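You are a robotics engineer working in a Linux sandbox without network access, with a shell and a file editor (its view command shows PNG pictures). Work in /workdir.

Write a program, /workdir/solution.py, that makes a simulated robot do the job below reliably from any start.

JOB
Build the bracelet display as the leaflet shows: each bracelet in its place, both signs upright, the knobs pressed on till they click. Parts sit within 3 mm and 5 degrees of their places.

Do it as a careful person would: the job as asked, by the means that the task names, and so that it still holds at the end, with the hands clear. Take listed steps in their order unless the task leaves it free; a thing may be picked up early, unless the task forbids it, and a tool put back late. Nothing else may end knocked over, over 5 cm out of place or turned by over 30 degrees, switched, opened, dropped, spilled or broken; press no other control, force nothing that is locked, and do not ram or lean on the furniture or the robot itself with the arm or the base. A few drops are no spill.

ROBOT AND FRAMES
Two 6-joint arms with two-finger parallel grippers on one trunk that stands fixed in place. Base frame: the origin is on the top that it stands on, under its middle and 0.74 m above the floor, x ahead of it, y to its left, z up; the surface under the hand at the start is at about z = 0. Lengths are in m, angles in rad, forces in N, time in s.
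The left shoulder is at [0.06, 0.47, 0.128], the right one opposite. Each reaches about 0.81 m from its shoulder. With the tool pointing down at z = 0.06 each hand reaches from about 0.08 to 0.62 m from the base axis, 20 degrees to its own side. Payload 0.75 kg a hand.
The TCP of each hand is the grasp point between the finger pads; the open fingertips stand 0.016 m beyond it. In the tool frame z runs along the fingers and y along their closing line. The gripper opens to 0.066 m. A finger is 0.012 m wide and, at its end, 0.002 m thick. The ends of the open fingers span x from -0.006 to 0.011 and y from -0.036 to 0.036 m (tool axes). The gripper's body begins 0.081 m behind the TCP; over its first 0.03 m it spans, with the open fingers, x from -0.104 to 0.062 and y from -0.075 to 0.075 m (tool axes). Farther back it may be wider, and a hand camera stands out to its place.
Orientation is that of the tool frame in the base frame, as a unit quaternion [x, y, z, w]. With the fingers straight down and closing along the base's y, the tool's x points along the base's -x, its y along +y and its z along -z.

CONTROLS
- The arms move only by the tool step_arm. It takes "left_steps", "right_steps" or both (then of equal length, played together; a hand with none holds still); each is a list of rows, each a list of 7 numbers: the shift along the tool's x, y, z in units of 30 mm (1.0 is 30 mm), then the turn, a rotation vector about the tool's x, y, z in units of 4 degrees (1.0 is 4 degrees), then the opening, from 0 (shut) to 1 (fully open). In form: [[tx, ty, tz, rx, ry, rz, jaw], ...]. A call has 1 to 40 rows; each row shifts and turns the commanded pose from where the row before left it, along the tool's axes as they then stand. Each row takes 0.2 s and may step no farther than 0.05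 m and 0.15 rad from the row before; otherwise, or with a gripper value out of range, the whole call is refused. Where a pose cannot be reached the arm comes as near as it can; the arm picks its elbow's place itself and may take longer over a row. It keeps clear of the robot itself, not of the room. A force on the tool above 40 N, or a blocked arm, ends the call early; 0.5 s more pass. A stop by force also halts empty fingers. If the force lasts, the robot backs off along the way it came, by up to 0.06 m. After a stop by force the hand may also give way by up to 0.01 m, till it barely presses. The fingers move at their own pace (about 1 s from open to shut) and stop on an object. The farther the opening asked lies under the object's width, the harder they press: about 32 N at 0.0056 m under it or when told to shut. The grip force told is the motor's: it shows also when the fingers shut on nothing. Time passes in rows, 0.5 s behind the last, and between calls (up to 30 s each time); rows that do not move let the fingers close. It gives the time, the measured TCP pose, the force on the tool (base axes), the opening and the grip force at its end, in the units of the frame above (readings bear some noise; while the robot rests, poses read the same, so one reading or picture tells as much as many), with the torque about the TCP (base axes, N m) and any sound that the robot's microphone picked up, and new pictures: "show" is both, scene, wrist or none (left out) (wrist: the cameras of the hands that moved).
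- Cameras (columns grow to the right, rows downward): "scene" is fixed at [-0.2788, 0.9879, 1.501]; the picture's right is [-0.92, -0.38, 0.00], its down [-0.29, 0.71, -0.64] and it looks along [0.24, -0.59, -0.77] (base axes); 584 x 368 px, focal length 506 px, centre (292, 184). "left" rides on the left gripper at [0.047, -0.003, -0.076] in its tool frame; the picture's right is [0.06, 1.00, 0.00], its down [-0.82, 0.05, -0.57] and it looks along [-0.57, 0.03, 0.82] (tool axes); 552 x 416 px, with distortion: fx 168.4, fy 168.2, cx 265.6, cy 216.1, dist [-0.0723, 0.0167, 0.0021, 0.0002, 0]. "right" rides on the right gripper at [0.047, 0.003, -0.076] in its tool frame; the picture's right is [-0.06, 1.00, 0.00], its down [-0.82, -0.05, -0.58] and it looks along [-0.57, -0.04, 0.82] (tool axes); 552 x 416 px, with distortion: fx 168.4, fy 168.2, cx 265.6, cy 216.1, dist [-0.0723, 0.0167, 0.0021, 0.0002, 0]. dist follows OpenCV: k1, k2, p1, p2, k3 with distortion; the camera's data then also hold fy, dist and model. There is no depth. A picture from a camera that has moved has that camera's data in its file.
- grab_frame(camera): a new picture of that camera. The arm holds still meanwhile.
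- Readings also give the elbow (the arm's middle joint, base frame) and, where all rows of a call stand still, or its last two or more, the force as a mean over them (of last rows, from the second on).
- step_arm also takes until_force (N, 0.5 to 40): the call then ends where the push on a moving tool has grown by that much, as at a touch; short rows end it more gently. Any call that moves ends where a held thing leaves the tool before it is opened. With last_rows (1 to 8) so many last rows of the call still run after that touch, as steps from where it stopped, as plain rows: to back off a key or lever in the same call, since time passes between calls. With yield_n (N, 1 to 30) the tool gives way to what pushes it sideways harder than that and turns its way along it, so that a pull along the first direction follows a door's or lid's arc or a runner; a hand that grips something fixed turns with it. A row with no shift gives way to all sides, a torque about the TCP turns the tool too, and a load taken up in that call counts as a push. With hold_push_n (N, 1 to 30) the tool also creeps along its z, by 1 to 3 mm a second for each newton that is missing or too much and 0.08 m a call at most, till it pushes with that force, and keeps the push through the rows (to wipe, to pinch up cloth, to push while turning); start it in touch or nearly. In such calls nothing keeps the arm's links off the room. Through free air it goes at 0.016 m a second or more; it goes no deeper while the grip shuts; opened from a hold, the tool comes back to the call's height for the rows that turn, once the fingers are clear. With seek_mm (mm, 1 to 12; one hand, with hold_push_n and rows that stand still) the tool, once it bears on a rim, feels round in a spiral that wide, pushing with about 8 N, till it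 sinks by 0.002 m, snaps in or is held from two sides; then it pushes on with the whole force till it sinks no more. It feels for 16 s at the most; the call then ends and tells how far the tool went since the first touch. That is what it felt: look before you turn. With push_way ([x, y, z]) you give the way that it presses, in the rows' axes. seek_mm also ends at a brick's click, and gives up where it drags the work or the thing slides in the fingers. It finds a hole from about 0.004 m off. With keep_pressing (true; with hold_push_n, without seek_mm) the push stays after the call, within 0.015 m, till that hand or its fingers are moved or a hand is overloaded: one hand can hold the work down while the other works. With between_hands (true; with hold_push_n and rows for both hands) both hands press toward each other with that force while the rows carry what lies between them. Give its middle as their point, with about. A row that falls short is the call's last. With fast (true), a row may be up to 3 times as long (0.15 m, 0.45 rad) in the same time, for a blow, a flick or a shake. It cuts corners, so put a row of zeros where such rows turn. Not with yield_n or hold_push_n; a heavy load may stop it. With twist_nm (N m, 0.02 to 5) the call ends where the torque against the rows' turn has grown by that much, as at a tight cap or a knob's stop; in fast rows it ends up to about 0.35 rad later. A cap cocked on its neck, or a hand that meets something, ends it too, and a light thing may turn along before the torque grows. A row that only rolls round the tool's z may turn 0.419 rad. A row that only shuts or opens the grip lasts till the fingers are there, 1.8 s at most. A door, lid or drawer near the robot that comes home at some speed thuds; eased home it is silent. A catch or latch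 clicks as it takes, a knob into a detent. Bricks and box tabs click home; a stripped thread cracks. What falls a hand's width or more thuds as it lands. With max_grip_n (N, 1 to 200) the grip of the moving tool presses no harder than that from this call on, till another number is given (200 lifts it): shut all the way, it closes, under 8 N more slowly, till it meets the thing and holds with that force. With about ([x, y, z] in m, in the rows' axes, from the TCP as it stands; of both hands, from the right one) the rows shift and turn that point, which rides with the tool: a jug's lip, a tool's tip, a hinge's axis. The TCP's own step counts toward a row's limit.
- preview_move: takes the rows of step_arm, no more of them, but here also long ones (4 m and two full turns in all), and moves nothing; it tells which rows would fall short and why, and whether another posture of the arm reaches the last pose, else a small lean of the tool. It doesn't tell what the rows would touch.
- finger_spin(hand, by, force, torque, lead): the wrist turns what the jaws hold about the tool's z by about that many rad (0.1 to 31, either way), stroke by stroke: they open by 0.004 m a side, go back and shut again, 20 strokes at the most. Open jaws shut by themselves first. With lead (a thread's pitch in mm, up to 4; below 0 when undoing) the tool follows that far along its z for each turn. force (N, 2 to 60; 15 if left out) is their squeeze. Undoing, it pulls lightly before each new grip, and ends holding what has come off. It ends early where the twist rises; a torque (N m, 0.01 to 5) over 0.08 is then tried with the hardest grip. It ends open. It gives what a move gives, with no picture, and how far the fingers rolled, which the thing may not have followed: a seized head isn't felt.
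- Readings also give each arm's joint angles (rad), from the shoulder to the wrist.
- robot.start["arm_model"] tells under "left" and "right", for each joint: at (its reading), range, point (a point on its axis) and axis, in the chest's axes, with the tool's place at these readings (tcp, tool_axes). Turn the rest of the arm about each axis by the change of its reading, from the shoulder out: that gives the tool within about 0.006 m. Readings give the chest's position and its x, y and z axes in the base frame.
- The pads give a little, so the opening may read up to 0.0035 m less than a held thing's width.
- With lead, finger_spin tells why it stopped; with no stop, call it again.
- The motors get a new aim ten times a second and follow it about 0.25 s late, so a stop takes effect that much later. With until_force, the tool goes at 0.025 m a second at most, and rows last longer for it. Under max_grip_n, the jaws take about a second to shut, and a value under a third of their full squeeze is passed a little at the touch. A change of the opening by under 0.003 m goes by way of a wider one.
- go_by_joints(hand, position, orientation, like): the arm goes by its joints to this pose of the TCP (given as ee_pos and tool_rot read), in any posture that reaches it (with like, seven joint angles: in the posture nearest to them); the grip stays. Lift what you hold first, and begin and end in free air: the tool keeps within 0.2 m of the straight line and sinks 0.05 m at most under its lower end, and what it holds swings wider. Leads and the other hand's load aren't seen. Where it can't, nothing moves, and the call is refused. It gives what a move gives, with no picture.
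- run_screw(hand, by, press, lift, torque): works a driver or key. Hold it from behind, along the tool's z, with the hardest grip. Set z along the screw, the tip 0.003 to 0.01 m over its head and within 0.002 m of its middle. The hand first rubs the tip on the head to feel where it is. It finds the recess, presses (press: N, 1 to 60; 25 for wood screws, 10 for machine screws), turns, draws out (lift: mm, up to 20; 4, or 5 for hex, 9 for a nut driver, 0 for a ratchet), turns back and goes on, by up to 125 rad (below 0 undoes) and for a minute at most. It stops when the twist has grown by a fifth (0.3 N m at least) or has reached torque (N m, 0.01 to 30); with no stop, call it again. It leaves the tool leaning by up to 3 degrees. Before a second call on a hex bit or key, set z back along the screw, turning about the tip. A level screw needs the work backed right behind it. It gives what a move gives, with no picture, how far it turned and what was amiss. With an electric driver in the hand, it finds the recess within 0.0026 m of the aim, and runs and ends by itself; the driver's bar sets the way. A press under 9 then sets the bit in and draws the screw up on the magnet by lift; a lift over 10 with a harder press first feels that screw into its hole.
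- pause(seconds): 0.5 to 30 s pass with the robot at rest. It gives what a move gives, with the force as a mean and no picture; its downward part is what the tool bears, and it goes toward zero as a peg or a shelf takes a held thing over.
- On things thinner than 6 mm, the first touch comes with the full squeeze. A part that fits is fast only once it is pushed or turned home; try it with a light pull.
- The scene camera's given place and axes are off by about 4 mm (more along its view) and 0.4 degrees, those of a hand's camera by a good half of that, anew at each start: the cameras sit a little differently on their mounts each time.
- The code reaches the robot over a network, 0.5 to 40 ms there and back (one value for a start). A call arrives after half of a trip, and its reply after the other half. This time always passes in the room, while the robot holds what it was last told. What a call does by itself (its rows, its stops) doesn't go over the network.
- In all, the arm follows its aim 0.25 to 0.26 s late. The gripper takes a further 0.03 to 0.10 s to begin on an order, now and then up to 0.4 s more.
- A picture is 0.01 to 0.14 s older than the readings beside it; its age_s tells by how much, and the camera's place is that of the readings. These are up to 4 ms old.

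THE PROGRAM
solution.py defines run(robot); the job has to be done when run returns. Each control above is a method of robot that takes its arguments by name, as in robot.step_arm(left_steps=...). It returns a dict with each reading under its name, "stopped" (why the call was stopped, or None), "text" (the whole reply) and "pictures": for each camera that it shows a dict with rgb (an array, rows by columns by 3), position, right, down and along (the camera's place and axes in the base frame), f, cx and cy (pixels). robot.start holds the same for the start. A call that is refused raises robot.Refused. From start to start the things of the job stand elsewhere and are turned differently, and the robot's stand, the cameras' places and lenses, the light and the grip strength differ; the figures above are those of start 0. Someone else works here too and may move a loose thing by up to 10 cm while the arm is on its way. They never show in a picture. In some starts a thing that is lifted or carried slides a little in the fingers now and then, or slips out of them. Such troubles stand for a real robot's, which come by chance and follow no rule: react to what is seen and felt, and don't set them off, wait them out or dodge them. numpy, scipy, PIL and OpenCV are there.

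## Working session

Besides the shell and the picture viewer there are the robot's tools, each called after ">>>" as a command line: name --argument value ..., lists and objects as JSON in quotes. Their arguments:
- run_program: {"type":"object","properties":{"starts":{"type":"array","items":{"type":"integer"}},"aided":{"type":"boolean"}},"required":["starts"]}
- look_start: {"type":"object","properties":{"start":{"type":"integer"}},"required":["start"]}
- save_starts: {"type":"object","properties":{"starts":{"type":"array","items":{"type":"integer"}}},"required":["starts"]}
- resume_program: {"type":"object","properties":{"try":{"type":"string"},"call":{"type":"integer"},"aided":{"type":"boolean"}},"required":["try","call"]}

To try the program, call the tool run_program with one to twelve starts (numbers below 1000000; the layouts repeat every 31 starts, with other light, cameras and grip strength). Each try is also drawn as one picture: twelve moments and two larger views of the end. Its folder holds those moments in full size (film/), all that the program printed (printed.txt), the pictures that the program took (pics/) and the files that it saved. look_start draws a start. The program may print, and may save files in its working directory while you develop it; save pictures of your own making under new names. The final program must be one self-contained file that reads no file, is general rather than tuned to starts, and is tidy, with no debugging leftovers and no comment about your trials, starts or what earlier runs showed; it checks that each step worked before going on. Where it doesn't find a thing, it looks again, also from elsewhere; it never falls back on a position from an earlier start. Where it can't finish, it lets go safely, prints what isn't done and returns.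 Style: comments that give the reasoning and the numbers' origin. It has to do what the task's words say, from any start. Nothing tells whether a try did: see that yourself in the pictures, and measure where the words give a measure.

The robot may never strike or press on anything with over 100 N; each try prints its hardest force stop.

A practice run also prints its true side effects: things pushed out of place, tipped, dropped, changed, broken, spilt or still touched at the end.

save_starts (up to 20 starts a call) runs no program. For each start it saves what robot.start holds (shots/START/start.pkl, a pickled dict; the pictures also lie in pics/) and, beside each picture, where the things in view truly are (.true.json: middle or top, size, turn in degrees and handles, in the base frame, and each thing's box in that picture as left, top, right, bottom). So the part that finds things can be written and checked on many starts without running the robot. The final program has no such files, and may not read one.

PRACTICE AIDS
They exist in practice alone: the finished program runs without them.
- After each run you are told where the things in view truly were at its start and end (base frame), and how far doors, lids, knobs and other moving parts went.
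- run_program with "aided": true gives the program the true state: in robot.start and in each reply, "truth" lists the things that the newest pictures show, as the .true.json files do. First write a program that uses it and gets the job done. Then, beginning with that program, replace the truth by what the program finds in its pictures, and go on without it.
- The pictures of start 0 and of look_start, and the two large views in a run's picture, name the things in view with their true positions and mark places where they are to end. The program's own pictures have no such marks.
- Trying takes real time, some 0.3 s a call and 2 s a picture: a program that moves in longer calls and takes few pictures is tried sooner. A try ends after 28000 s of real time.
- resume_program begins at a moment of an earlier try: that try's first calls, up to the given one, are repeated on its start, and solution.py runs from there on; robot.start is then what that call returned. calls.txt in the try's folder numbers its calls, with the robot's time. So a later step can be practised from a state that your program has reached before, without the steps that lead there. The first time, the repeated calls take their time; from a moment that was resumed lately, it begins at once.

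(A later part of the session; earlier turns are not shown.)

```bash
cd /workdir && cat src/30_arm.py src/40_calibration.py
```

```text
# ------------------------------------------------------------------ an arm

class Interrupted(Exception):
    """A step can't go on as it was planned."""


class Arm:
    """Kinematics and motion. Joint angles are as the motors read them; poses are the true ones."""

    JOINTS = [0, 1, 3, 4, 5, 6]      # the third of the seven listed joints does not move

    def __init__(self, robot, side):
        self.robot, self.side = robot, side
        start = robot.start
        model = start["arm_model"][side]
        points = np.array(model["point"])
        self.shoulder = points[1] + start["chest position"]
        upper = points[3] - points[1]
        self.upper, self.fore = np.linalg.norm(upper), np.linalg.norm(points[5] - points[3])
        self.hand = np.linalg.norm(model["tcp"] - points[5])
        self.sign = np.where([1, 0, 0, 1, 0, 1], np.sign(model["axis"][0][2]), 1.0)      # the left arm is mirrored
        waist = self.sign[0] * model["at"][0]
        self.crook = np.arctan2(upper[:2] @ [np.cos(waist), np.sin(waist)], upper[2]) - model["at"][1]
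        self.limits = np.array(model["range"])[self.JOINTS]
        self.offsets = np.zeros(6)      # true angles less read ones; calibration finds them
        self.heard = []
        self.take(start)
        # The task's figures for the camera's mount; calibration refines it.
        self.given_mount = shift(47 * MM, 2.9 * MM * self.sign[0], -75.4 * MM)
        self.given_mount[:3, :3] = Rotation.from_matrix(np.array(
            [[-0.06, -0.817, -0.5736], [0.9982, -0.049, -0.0348], [0, -0.5746, 0.8184]])
            * np.outer([1, self.sign[0], 1], [self.sign[0], 1, 1])).as_matrix()
        self.mount = self.given_mount
        self.command = self.joints.copy()
        self.command_known = False
        self.way = np.ones(6)           # which way each joint was last driven
        self.learnt = np.zeros((2, 6))  # what the lag has beyond the usual, for each way
        self.jaw, self.parked = 1.0, False
        self.part = self.held = None    # what is in the fingers, and its pose in the tool's axes

    def take(self, reply):
        self.reply = reply
        joints = np.array(reply[self.side + "_joint angles"])[self.JOINTS]
        # The tool's pose is told more finely than the angles (0.1 mm against 1.5 mrad), so it is used to refine them.
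        pose = shift(*reply[self.side + "_ee_pos"])
        pose[:3, :3] = Rotation.from_quat(reply[self.side + "_tool_rot"]).as_matrix()
        gaps = difference(self.forward(joints + 1e-6 * np.eye(7, 6, -1)), pose) / np.repeat([0.1 * MM, 0.7e-3], 3)
        slopes = (gaps[1:] - gaps[0]) / 1e-6
        self.joints = joints - np.linalg.solve(slopes @ slopes.T + np.eye(6) / 1.5e-3 ** 2, slopes @ gaps[0])
        self.opening = reply[self.side + "_grip_width"]
        self.heard += [reply["heard"]] if "heard" in reply else []

    def forward(self, angles):
        q = np.moveaxis(angles * self.sign, -1, 0)
        return (shift(*self.shoulder) @ turn(2, q[0]) @ turn(1, q[1] + self.crook) @ shift(z=self.upper)
                @ turn(1, q[2] - self.crook) @ shift(z=self.fore)
                @ turn(2, q[3]) @ turn(1, q[4]) @ turn(2, q[5]) @ shift(z=self.hand))

    def tool(self, joints=None):
        return self.forward((self.joints if joints is None else joints) + self.offsets)

    def balls(self, joints, opening, load=None):
        """Balls round the hand with its load (given in tool axes), and round the forearm and the upper arm."""
        finger = FINGER_BALLS + [0, opening / 2, 0, 0]
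        tool = self.tool(joints)
        hand = moved(tool, np.vstack([finger, finger * [1, -1, 1, 1], PALM_BALLS] + ([] if load is None else [load])))
        elbow = apply(shift(*self.shoulder) @ turn(2, self.sign[0] * joints[..., 0]) @ turn(1, joints[..., 1] + self.crook), self.upper * UP)
        wrist = apply(tool, -self.hand * UP)
        links = [np.insert(a + share * (b - a), 3, 0.04, -1) for a, b in ((wrist, elbow), (elbow, self.shoulder)) for share in (0.2, 0.4, 0.6, 0.8, 1)]
        return hand, np.stack(links[:5], -2), np.stack(links[5:], -2)

    def solve(self, pose):
        """Joints (elbow up) for the pose(s), and the room left to the nearest limit in rad; below 0: out of reach."""
        wrist = pose[..., :3, 3] - self.hand * pose[..., :3, 2] - self.shoulder
        waist, radius = np.arctan2(wrist[..., 1], wrist[..., 0]), np.hypot(wrist[..., 0], wrist[..., 1])
        cosine = ((wrist ** 2).sum(-1) - self.upper ** 2 - self.fore ** 2) / (2 * self.upper * self.fore)
        bend = np.arccos(np.clip(cosine, -1, 1))
        rise = np.arctan2(radius, wrist[..., 2]) - np.arctan2(self.fore * np.sin(bend), self.upper + self.fore * np.cos(bend))
        rest = turn(1, -rise - bend) @ turn(2, -waist) @ pose
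        joints = self.sign * np.stack([waist, rise - self.crook, bend + self.crook, np.arctan2(rest[..., 1, 2], rest[..., 0, 2]),
                                       np.arccos(np.clip(rest[..., 2, 2], -1, 1)), np.arctan2(rest[..., 2, 1], -rest[..., 2, 0])], -1)
        joints = joints - self.offsets
        room = np.minimum(joints - self.limits[:, 0], self.limits[:, 1] - joints).min(-1) - 0.06      # 0.06: the largest lag
        # A nearly straight elbow or wrist turns small moves into wide swings.
        room = np.minimum(room, np.minimum((np.where(cosine < 1, bend, 1 - cosine) - 0.4) / 3, joints[..., 4] - 0.3))
        return joints, np.minimum(room, 1.9 - np.abs(joints[..., 3]))

    def raised(self, joints, height, inwards=0.0):
        """The posture with the tool that much higher; drawn in towards the shoulder as far as is asked, or needed."""
        tool = self.tool(joints)
        for back in np.arange(inwards, 0.2, 0.02):
            found, room = self.solve(shift(*(height * UP - back * unit(tool[:3, 3] - self.shoulder) * [1, 1, 0])) @ tool)
            if room > -0.05 and np.abs(found - joints).max() < 1.5:
                return found
        return joints

    def lag(self, joints, way):
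        """How far a command has to lead the joints that are driven this way: sag and friction, as measured in free air."""
        radius = self.upper * np.sin(joints[1] + self.crook) + self.fore * np.sin(joints[1] + joints[2])
        sag = np.array([0, -49 * radius, -5, 0, 0, 0])
        friction = np.array([3, 11 + 17 * radius, 9, 3, 3, 3.5])
        return (sag + way * friction) / 1000 + np.where(way > 0, *self.learnt)

    def rows_to(self, command):
        """The rows that take the commanded pose to these joint angles."""
        for count in itertools.count(int(np.abs(command - self.command).sum() / 0.3) + 1):
            poses = self.forward(np.linspace(self.command, command, count + 1))
            steps = inverse(poses[:-1]) @ poses[1:]
            shifts, turns = steps[:, :3, 3], Rotation.from_matrix(steps[:, :3, :3]).as_rotvec()
            if np.linalg.norm(shifts, axis=1).max() < 0.045 and np.linalg.norm(turns, axis=1).max() < 0.14:      # a row's limits
                break
        rows = np.c_[shifts / 0.03, turns / (4 * DEG), np.full(count, self.jaw)].tolist()
        self.command = command
        return rows

    def send(self, rows, **options):
        for first in range(0, len(rows), 40):
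            last_part = first + 40 >= len(rows)
            self.take(self.robot.step_arm(**{self.side + "_steps": rows[first:first + 40]}, **(options if last_part else {})))
            if self.reply["stopped"] or "short" in self.reply["text"]:
                self.lose_command()
                raise Interrupted(self.reply["stopped"] or "a pose was not reached")

    def lose_command(self):
        """The robot has moved the commanded pose by itself: guess it, until anchor() sets it anew."""
        self.command = self.joints + (self.lag(self.joints, self.way) + self.lag(self.joints, -self.way)) / 2
        self.command_known = False

    def anchor(self):
        """Rows are relative; go_by_joints is absolute, so it makes the commanded pose known. Free air only."""
        if not self.command_known:
            pose = self.forward(self.command)
            try:
                self.take(self.robot.go_by_joints(hand=self.side, position=pose[:3, 3].tolist(), like=np.insert(self.command, 2, 0).tolist(),
                                                  orientation=Rotation.from_matrix(pose[:3, :3]).as_quat().tolist()))
                self.command_known = not self.reply["stopped"]
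            except self.robot.Refused:
                pass

    def follow(self, path, still=0, **options):
        """Drive through these joint angles, each joint led by its lag."""
        rows, last = [], self.joints
        for joints in path:
            moving = np.abs(joints - last) > 0.0015      # one encoder count
            self.way = np.where(moving, np.sign(joints - last), self.way)
            last = np.where(moving, joints, last)
            rows += self.rows_to(joints + self.lag(joints, self.way))
        self.send(rows + [[0.0] * 6 + [float(self.jaw)]] * still, **options)

    def line(self, pose, step=0.02, start=None):
        """Joints along the straight line to the pose."""
        start = self.tool() if start is None else start
        way = difference(pose, start)
        count = int(max(np.linalg.norm(way[:3]) / step, np.linalg.norm(way[3:]) / 0.12)) + 1
        joints, room = self.solve(np.array([nudged(start, way * k / count) for k in range(1, count + 1)]))
        if room.min() < -0.05 or np.abs(np.diff(joints, axis=0)).max(initial=0) > 1:
            raise Interrupted("a pose is out of reach")
        return joints

    def rise(self, height):
        """Straight up, as far as the arm reaches."""
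        for step in np.diff(np.linspace(0, height, int(height / 0.04) + 2)):
            self.follow(np.linspace(self.joints, self.raised(self.joints, step), 4)[1:])

    def settle(self, pose, point=TIP, within=1.0 * MM):
        """Come to rest with this point of the tool at its place; gives the error left.

        What is left in free air is lag that wasn't allowed for, and is learnt; an error that stays large is a touch.
        """
        goal, before = self.solve(pose)[0], self.learnt.copy()
        for attempt in range(9):
            error = apply(self.tool(), point) - apply(pose, point)
            askew = np.linalg.norm(difference(self.tool(), pose)[3:])
            if attempt > 1 and np.linalg.norm(error) > 5 * MM:
                self.learnt = before
                break
            if attempt == 8 or (np.hypot(*error[:2]) < within and abs(error[2]) < 1.5 * MM and askew < 0.7 * DEG):
                break
            if attempt:
                rows = (self.way < 0).astype(int), np.arange(6)
                self.learnt[rows] = np.clip(self.learnt[rows] + 0.6 * (goal - self.joints), -0.02, 0.02)
            self.follow([goal])
        return error

    def grip(self, opening, still=1, **options):
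        self.jaw = np.clip(opening / FULL_OPENING, 0, 1)
        self.send([[0.0] * 6 + [float(self.jaw)]] * still, **options)

    def look(self):
        return View(self.robot.grab_frame(camera=self.side)["pictures"][self.side], self)


# ------------------------------------------------------------------ calibration

class Calibration:
    """Finds each arm's joint offsets and its camera's mount.

    The fingers' outline ties the camera to the tool. The base, a plate of known size that lies flat on the table,
    is the target: seen from several postures, it has to come out at one place.
    """

    def __init__(self, arms):
        self.arms = arms
        self.mounts = {arm: np.zeros(6) for arm in arms}
        self.places = []         # x, y and yaw of the base; a new one whenever it has been moved
        self.evidence = []       # (arm, place, misfit as a function of the arm's values and the base's pose, weight)
        for arm in arms:         # the fingertips lie no more than "some millimetres" from where they are read
            def stray(own, base, arm=arm, joints=arm.joints):
                return (arm.forward(joints + own[:, :6]) - arm.forward(joints))[:, :3, 3]
            self.evidence.append((arm, None, stray, np.eye(3) / (4 * MM) ** 2))

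    def see_fingers(self, view):
        """Fit the mount to the straight edges of the fingers."""
        arm = view.arm
        points, along, outwards = [], [], []
        for side in (-1, 1):
            for a, b, out in FINGER_EDGES:
                count = int(np.linalg.norm(np.subtract(b, a)) / 5) + 4
                points.append((np.linspace(a, b, count) * MM + [0, view.opening / 2, 0]) * [1, side, 1])
                along += [unit(points[-1][-1] - points[-1][0])] * count
                outwards += [out] * count
        points, along, outwards = np.vstack(points), np.array(along), np.array(outwards)

        def seen(step, points):
            view.pose = nudged(arm.given_mount, step)
            return view.project(points)

        step, spread = self.mounts[arm], np.repeat([2 * MM, 0.2 * DEG], 3)      # the task's figures for the mount's error
        for reach in (16, 12, 8, 5, 3, 3):
            pixels = seen(step, points)
            normals = view.normals(points, along)[1]
            normals *= np.sign(((view.project(points + 1e-4 * outwards) - pixels) * normals).sum(1))[:, None]
            found, merit = view.edges(pixels, normals, reach, BLACK)
            scale = max(0.3, reach / 6)
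            result = least_squares(lambda s: np.r_[((seen(s, points) - found) * normals).sum(1) * (merit > 0.25) / scale, s / spread / 2],
                                   step, loss="cauchy", x_scale=spread)
            step = result.x
        good = np.mean((np.abs(result.fun[:-6]) < 2) & (merit > 0.25)) > 0.5
        if good:
            self.evidence.append((arm, None, lambda own, base: own[:, 6:] - step, result.jac.T @ result.jac / 4))
            self.solve()
        view.update()
        return good

    def see_base(self, view, fit):
        """Add the base's pose as this picture shows it."""
        arm, joints, seen = view.arm, view.joints, inverse(view.pose) @ fit.pose

        def misfit(own, base):
            return difference(arm.forward(joints + own[:, :6]) @ nudged(arm.given_mount, own[:, 6:]) @ seen, base)

        noise = np.diag(np.repeat([0.4 * MM, 1.2e-3], 3) ** 2)      # what the encoders' counts leave open
        self.evidence.append((arm, len(self.places) - 1, misfit, np.linalg.inv(np.linalg.inv(fit.information) + noise)))
        self.solve()

    def pictures(self, arm):
        """How many pictures of the base the arm has given."""
        return sum(seer is arm and place is not None for seer, place, _, _ in self.evidence)

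    def base(self):
        return flat(*self.places[-1])

    def solve(self):
        # The task's 2 to 6 degrees at the tool come mostly from the two rolling joints of the wrist.
        spread = np.tile([0.02, 0.01, 0.01, 0.04, 0.02, 0.04] + [2 * MM] * 3 + [0.2 * DEG] * 3, len(self.arms))
        values = np.concatenate([np.r_[arm.offsets, self.mounts[arm]] for arm in self.arms] + self.places)
        prior = np.diag(np.r_[spread ** -2, np.full(3 * len(self.places), 1e-9)])
        nudges = np.vstack([np.zeros(len(values)), 1e-6 * np.eye(len(values))])
        for _ in range(6):
            matrix, pull = prior.copy(), -prior @ values
            own, places = np.split(values + nudges, [len(spread)], axis=1)
            for arm, place, misfit, weight in self.evidence:
                base = None if place is None else flat(*places[:, 3 * place:3 * place + 3].T)
                misfits = misfit(own[:, 12 * self.arms.index(arm):][:, :12], base)
                slopes = (misfits[1:] - misfits[0]) / 1e-6
                weight = weight / np.sqrt(1 + misfits[0] @ weight @ misfits[0] / 16)      # no picture pulls harder than one of 4 sigma
                matrix += slopes @ weight @ slopes.T
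                pull -= slopes @ weight @ misfits[0]
            values = values + np.linalg.solve(matrix, pull)
        for arm, own in zip(self.arms, values[:len(spread)].reshape(-1, 12)):
            arm.offsets, self.mounts[arm], arm.mount = own[:6], own[6:], nudged(arm.given_mount, own[6:])
        self.places = list(values[len(spread):].reshape(-1, 3))
```

```bash
cd /workdir && cat src/50_world.py src/60_eyes.py
```

```text
# ------------------------------------------------------------------ keeping clear

class World:
    """The things that have been found, the clutter that is left over, and ways for the arms between them."""

    MARGIN = 25 * MM      # a hand under way strays from its path by up to half of this
    TRUNK = [Solid(0, 50, radius=55), Solid(0, 100, radius=35), Solid(0, 900, radius=25, x=-5)]
    FOOT = [Solid(0, 30, radius=105), Solid(0, 160, radius=50)]      # of an arm

    def __init__(self, arms):
        self.arms, self.things, self.clutter = arms, [], None

    def known(self, *but):
        return [thing for thing in self.things if thing.pose is not None and thing not in but]

    def carve(self, views):
        """Clutter is the space up to 6 cm high which no picture shows to be bare table or a known thing."""
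        table = grid(*WORK_AREA, 0.01).reshape(-1, 3)
        points = np.vstack([table + z * UP for z in np.arange(0.005, 0.06, 0.01)])
        free, seen = np.zeros((2, len(points)), bool)
        for view in views:
            pixels = view.project(points)
            shown = view.shows(pixels)
            strange = cv2.erode(np.uint8(TABLE.map(view) < 0.3) & (view.covered(self.known()) == 0), np.ones((3, 3), np.uint8))
            free |= shown & (view.read(strange, pixels) == 0)
            seen |= shown
        standing = np.logical_and.accumulate((seen & ~free).reshape(-1, len(table))).ravel()
        self.clutter = cKDTree(np.vstack([points[standing], [0, 0, -1]]))

    def gaps(self, arm, joints, opening, load=None, but=(), at_work=False):
        """For each posture, the distance that the arm keeps from each obstacle; the last is the table.

        At work the fingers move slowly and are meant to come close, so their distances count up to fourfold.
        """
        hand, forearm, upper = arm.balls(joints, opening, load)
        both = np.concatenate([hand, forearm], -2)
        low, high = both[..., :2].reshape(-1, 2).min(0), both[..., :2].reshape(-1, 2).max(0)

        weights = np.ones(both.shape[-2])
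        if at_work:
            weights[:12] = [4, 3, 2.5, 2, 2, 1.5] * 2

        def to_solids(solids, pose, balls=both):
            return np.min([((solid.distance(pose, balls[..., :3]) - balls[..., 3]) * weights[:balls.shape[-2]]).min(-1) for solid in solids], 0)

        def to_balls(others, balls):
            return (np.linalg.norm(balls[..., None, :3] - others[..., None, :, :3], axis=-1) - balls[..., None, 3] - others[..., None, :, 3]).min((-1, -2))

        def doubtful(gap):
            """What is only surmised is avoided, but bars the way only from 4 cm deep on."""
            return 5 * MM + np.where(gap > 0, gap, gap / 8)

        # The robot keeps these balls off a point of the arm's foot: there preview_move begins to refuse.
        guard = moved(arm.tool(joints), np.array([(0, side * (opening / MM / 2 + 4), -38, 151) for side in (-1, 1)] + [(-11, 0, -108, 182)]) * MM)
        gaps = [to_solids(self.TRUNK, np.eye(4)), to_solids(self.FOOT, shift(*arm.shoulder[:2]), hand), to_balls(upper[..., 1:, :], hand),
                to_balls(np.array([[*arm.shoulder[:2], 35 * MM, 0]]), guard)]
        if not at_work:      # before an arm sets to work, the other one makes way
            other, = (a for a in self.arms if a is not arm)
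            gaps.append(to_balls(np.vstack(other.balls(other.joints, other.opening))[::3], both[..., ::2, :]) - 0.04)
        for thing in self.known(*but):
            if isinstance(thing, Leaflet):      # other cards may stand in a row with it
                wall = -apply(inverse(thing.pose @ turn(1, Leaflet.LEAN)), both[..., :3])[..., 0] - both[..., 3]
                gaps += [to_solids(thing.solids, thing.pose), doubtful(np.maximum(wall.clip(-0.01), both[..., 2] - 0.3).min(-1))]
            elif np.linalg.norm(thing.pose[:2, 3] - thing.pose[:2, 3].clip(low, high)) < 0.2:
                gaps.append(to_solids(thing.solids, thing.pose))
        if self.clutter is not None:
            distances = self.clutter.query(hand[..., :3], distance_upper_bound=0.08)[0].clip(0, 1) - hand[..., 3] - 5 * MM
            gaps.append(doubtful(np.maximum(distances, distances * weights[:hand.shape[-2]]).min(-1)))
        return np.stack(gaps + [(hand[..., 2] - hand[..., 3]).min(-1)], -1)

    def cost(self, arm, poses, opening, but=()):
        """How ill each tool pose suits the arm: 0 with room all round, infinite out of reach or in a collision."""
        joints, room = arm.solve(poses)
        cost = np.full(room.shape, np.inf)
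        if (room > 0).any():
            gaps = self.gaps(arm, joints[room > 0], opening, None, but, True)
            crowding = sum(weight * (np.maximum(1 - gaps[:, :-1] / near, 0) ** 2).sum(-1) for weight, near in ((4, self.MARGIN), (10, 8 * MM)))
            cost[room > 0] = np.where(gaps.min(-1) > 0, crowding + np.maximum(1 - room[room > 0] / 0.3, 0) ** 2, np.inf)
        return cost

    def route(self, arm, goal):
        """Joint angles to pass through: straight if that is clear, else with both ends raised, and drawn in if need be."""
        load = None if arm.part is None else moved(arm.held, np.vstack([solid.balls() for solid in arm.part.solids]))
        best, best_lack = None, np.inf
        ways = [(0, 0)] + [(height, inwards) for inwards in (0, 0.06, 0.12) for height in (0.04, 0.08, 0.13, 0.19)]
        for height, inwards in ways:
            corners = [arm.joints] + [arm.raised(end, height, inwards) for end in (arm.joints, goal) if height] + [goal]
            path = np.vstack([np.linspace(a, b, int(np.abs(b - a) @ [25, 25, 20, 10, 10, 6]) + 2) for a, b in zip(corners, corners[1:])])
            gaps = self.gaps(arm, path, arm.opening, load, [arm.part])
            # Near its ends the way may be as narrow as they are.
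            tips = arm.tool(path)[:, :3, 3]
            wanted = np.minimum(*(gaps[end] + 0.3 * np.linalg.norm(tips - tips[end], axis=1)[:, None] for end in (0, -1)))
            lack = (np.minimum(wanted, self.MARGIN) - gaps).max()
            if lack < best_lack - 1 * MM:
                best, best_lack = corners[1:], lack
            if lack < 3 * MM:
                break
        if best_lack > 18 * MM:
            raise Interrupted("no clear way")
        return best

    def free_spots(self, thing, count=10):
        """Places on the table with room for the thing, above all those between the arms."""
        spots = grid((0.1, -0.36), (0.5, 0.22), 0.02).reshape(-1, 3) + 8 * MM * UP
        fixed = [(solid, shift(*arm.shoulder[:2])) for arm in self.arms for solid in self.FOOT] + [(self.TRUNK[0], np.eye(4))]
        solids = fixed + [(solid, other.pose) for other in self.known(thing) for solid in other.solids]
        room = np.min([solid.distance(pose, spots) for solid, pose in solids] + [self.clutter.query(spots)[0]], 0)
        room -= np.linalg.norm(np.vstack(thing.hull())[:, :2], axis=1).max()
        merit = np.where(room > 10 * MM, np.minimum(room, 0.05) - 0.15 * np.abs(spots[:, 1]), -np.inf)
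        for _ in range(count):
            if merit.max() > -np.inf:
                spot = spots[merit.argmax()]
                merit[np.linalg.norm(spots - spot, axis=1) < 0.07] = -np.inf
                yield spot[:2]


# ------------------------------------------------------------------ choosing arm and grasp

class Move:
    """One carry: the arm takes the part with this grip, at this yaw and lean, to the goal. That is a pose on the table or,
    if the part is to be fitted into something, one in the base's axes."""

    def __init__(self, cost, hand, index, goal, fitted, final):
        self.cost, (self.arm, self.grip), self.index, self.goal, self.fitted, self.final = cost, hand, index, goal, fitted, final
        self.grasp, self.approach = self.grip.grasps[index], self.grip.approaches[index]


def plan(world, part, base):
    """The next move towards the part's place. Its first grip is the best; the others are for awkward cases."""
    move = cheapest_move(world, part, base, part.grips[:1])
    if move.cost > 6 and len(part.grips) > 1:
        move = cheapest_move(world, part, base, part.grips)
    if move.cost == np.inf:
        raise Interrupted(f"no grasp of the {part.name} is in reach and clear")
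    return move


def cheapest_move(world, part, base, grips):
    """If no arm can well take the part to its place in one carry, it is first set down where the rest is easy."""
    hands = list(itertools.product(world.arms, grips))

    def costs(pose, rise=None):
        found = {}
        for arm, grip in hands:
            up = rise or part.rise(grip)
            stops = [(1, 0, grip.grasps), (0.3, up / 2, grip.approaches), (0.15, up, grip.approaches), (0.15, up, grip.grasps)]
            found[arm, grip] = sum(weight * world.cost(arm, shift(z=z) @ pose @ poses, grip.opening, [part]) for weight, z, poses in stops)
        return found

    def carry(hand, take, put, turn_steps):
        """The cheapest grasp where the part is turned by so many steps of YAWS: its cost and its index."""
        total = take + np.roll(put, -turn_steps, 0) + hand[1].dislike
        return total.min(), np.unravel_index(total.argmin(), total.shape)

    takes, puts = costs(part.pose), costs(base @ part.place, part.depth + 20 * MM)
    for hand, index in part.failed:
        if hand in takes:
            takes[hand][index] += 1.5
    moves = [Move(cost, hand, index, part.place @ turn(2, YAWS[k]), True, True)
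             for hand in hands for k in part.turns for cost, index in [carry(hand, takes[hand], puts[hand], k)]]
    if min(move.cost for move in moves) > min(map(np.min, takes.values())) + min(map(np.min, puts.values())) + 3:
        fitted = part.slots is not None
        for stop in part.slots if fitted else [flat(*spot) for spot in world.free_spots(part)]:
            there = costs(base @ stop if fitted else stop)
            for k in part.turns if fitted else range(len(YAWS)):
                rest = min(carry(hand, np.roll(there[hand], -k, 0), puts[hand], j)[0] for hand in hands for j in part.turns)
                moves += [Move(cost + rest + 2.5, hand, index, stop @ turn(2, YAWS[k]), fitted, False)
                          for hand in hands for cost, index in [carry(hand, takes[hand], there[hand], k)]]
    return min(moves, key=lambda move: move.cost)


# ------------------------------------------------------------------ finding the things

class Eyes:
    """Looks with the hand cameras, and keeps the world up to date."""

    SURVEY = [(0.34, 0), (0.16, -12), (0.47, 12)]    # x and lean of the hand: together they show the arm's half of the table
    ASIDE = [0, 0.07, -0.07]                         # each further survey is made from elsewhere

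    def __init__(self, robot):
        self.robot = robot
        self.arms = [Arm(robot, "right"), Arm(robot, "left")]
        self.world, self.calibration = World(self.arms), Calibration(self.arms)
        self.base, self.leaflet, self.holder, self.parts = Base("base"), Leaflet("leaflet"), Holder("sign holder"), parts_in_order()
        self.world.things = [self.base, self.leaflet, self.holder] + self.parts

    def travel(self, arm, pose):
        """Through free air to the pose."""
        joints, room = arm.solve(pose)
        if room < -0.05:
            raise Interrupted("a pose is out of reach")
        arm.parked = False
        arm.anchor()
        arm.follow(self.world.route(arm, joints), still=1)

    def clear_way(self, arm=None):
        """Every other arm goes aside, and is high enough there to be clear of all that stands on the table."""
        for other in self.arms:
            if other is not arm and not other.parked:
                self.travel(other, hand_pose([0.26, 0.45 * np.sign(other.shoulder[1]), 0.26]))
                other.parked = True

    def look_from(self, arm, pose):
        """A list with the picture from this pose; an empty one if the arm can't get there."""
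        if pose is None:
            return []
        try:
            self.clear_way(arm)
            self.travel(arm, pose)
        except Interrupted:
            return []
        return [arm.look()]

    def vantage(self, arm, point, bearing, lean, spins, lowest=0.115):
        """The best pose near this one from which the camera looks at the point; angles in degrees, and the bearing counts from
        the shoulder's. The fingertips stay above the lowest height: that of the tallest loose part, wherever that may be."""
        bearing = bearing * DEG + np.arctan2(*(point - arm.shoulder)[1::-1])
        off, spin, distance = (a.ravel() for a in np.meshgrid([0, 10, -10, 20, -20], spins, np.arange(0.10, 0.2, 0.03) + lowest - point[2]))
        poses = (flat(*point[:2], bearing, point[2]) @ turn(1, np.pi - (lean + off) * DEG) @ turn(2, spin * DEG)
                 @ shift(-40 * MM, 0, 76 * MM - distance))      # the camera sits 76 mm behind the TCP, and 47 mm aside
        costs = self.world.cost(arm, poses, arm.opening, [arm.part]) + np.abs(off) / 20 + np.abs(spin - spins[0]) / 200 + 10 * (distance - distance.min())
        costs[apply(poses, TIP)[:, 2] < lowest] = np.inf
        return poses[costs.argmin()] if costs.min() < 4 else None

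    def survey(self, arm, aside):
        """Pictures of the arm's half of the table, from 0.24 m up."""
        y = (-0.29 if arm.side == "right" else 0.16) + aside
        for x, lean in self.SURVEY:
            yield from self.look_from(arm, hand_pose([x, y, 0.24], 0, lean * DEG))

    def find(self, thing, views, low=WORK_AREA[0], high=WORK_AREA[1]):
        """Search the pictures for a thing on the table."""
        others = [other for other in self.world.known(thing) if not (thing is self.base and other.mounted or
                                                                     thing is self.holder and isinstance(other, Sign))]
        places = search(views, thing.paint, thing.stencils, thing.yaws, low, high, others) if views else []
        found = []
        for score, place in places:
            near = [view for view in views if view.shows(view.project(apply(place, lathe([(15, 10)], 6)))).any()]
            near = sorted(near, key=lambda view: np.linalg.norm(view.pose[:3, 3] - place[:3, 3]))[:3]
            if near and score > max(0.3, 0.7 * places[0][0]):
                found += [(support + 0.3 * score, pose) for guess in thing.guesses(place)
                          for pose, support in [thing.measure(near, guess, others, 12 * MM)] if support > thing.enough]
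        if found:
            self.locate(thing, max(found, key=lambda item: item[0])[1])
        return bool(found)

    def locate(self, thing, pose):
        """Note the thing's pose, and that of the parts which stand on it."""
        thing.pose = pose
        for part in self.parts:
            if thing is self.base and part.mounted:
                part.pose = pose @ part.place
            elif thing is self.holder and isinstance(part, Sign) and not part.mounted:
                part.pose = pose @ Holder.SLOTS[part.name]

    def look_around(self, thing, arm, lowest=0.115):
        """Look for the thing round the spot where it was last seen; it is moved by 10 cm at most, or has fallen there."""
        spot, views = thing.last_seen, []
        for bearing, lean in ((0, 10), (60, 25), (-60, 25)):
            new = self.look_from(arm, self.vantage(arm, spot, bearing, lean, [0, 45, -45], lowest))
            views += new
            if new and len(views) > 1 and self.find(thing, views, spot[:2] - 0.15, spot[:2] + 0.15):
                return True
        return False

    def look_for(self, thing):
        """Look for a thing that isn't where it was: round that spot with either arm, then all over the table."""
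        if thing.last_seen is not None:
            for arm in sorted(self.arms, key=lambda arm: np.linalg.norm(arm.shoulder - thing.last_seen)):
                if self.look_around(thing, arm):
                    return True
        return any(self.find(thing, [view for arm in self.arms for view in self.survey(arm, aside)]) for aside in self.ASIDE[::-1])

    def calibrate(self, arm, view):
        """Use this picture of the base to calibrate the arm."""
        def best(guesses):
            return max((Fit(Base.faces, guess, [view], [0.03] * 3 + [0.1] * 3, 16) for guess in guesses), key=lambda fit: fit.support)

        fit = None if self.base.pose is None else best([self.base.pose])
        if fit is None or fit.support < 0.7:
            fit = best([guess for _, place in search([view], WALNUT, Base.stencils, Base.yaws, *WORK_AREA, count=2)
                        for guess in self.base.guesses(place)])
        if fit.support < 0.7 or fit.shown < 80:
            return False
        # An arm that isn't calibrated yet sees the base up to 4 cm off; beyond that it has been moved.
        if self.base.pose is None or np.linalg.norm((fit.pose - self.base.pose)[:2, 3]) > (0.02 if self.calibration.pictures(arm) else 0.045):
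            self.calibration.places.append(np.r_[fit.pose[:2, 3], heading(fit.pose)])
        self.calibration.see_base(view, fit)
        self.base.pose = self.calibration.base()
        return True

    def begin(self):
        """Calibrate both arms, and find the things."""
        views = []
        for arm in self.arms:
            self.calibration.see_fingers(View(self.robot.start["pictures"][arm.side], arm))
        for arm in self.arms:
            for aside in self.ASIDE:
                for view in self.survey(arm, aside):
                    views.append(view)
                    if not self.calibration.pictures(arm):
                        self.calibrate(arm, view)
                if self.base.pose is not None:
                    break
            else:
                raise Interrupted("the base is not to be found")
            if self.leaflet.pose is None:
                self.find(self.leaflet, [view.update() for view in views])
            # Postures that differ in every joint; the last three are spares.
            for bearing, lean, spin in ((30, 30, -70), (0, 20, 0), (-30, 30, 70), (0, 10, 140 * np.sign(arm.shoulder[1])), (0, 45, 0),
                                        (45, 20, 0), (-45, 20, 0), (0, 30, 45)):
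                if self.calibration.pictures(arm) < 6:
                    for view in self.look_from(arm, self.vantage(arm, self.base.pose[:3, 3] + 0.02 * UP, bearing, lean, [spin], 0.14)):
                        self.calibrate(arm, view)
            if self.calibration.pictures(arm) < 3:
                raise Interrupted(f"the {arm.side} hand's camera doesn't get to see the base")
        views = [view.update() for view in views]
        for thing in sorted(self.world.things[1:], key=lambda thing: isinstance(thing, (Bracelet, Knob))):      # the large ones first
            if not isinstance(thing, Sign):
                self.find(thing, views)
        self.world.carve(views)
```

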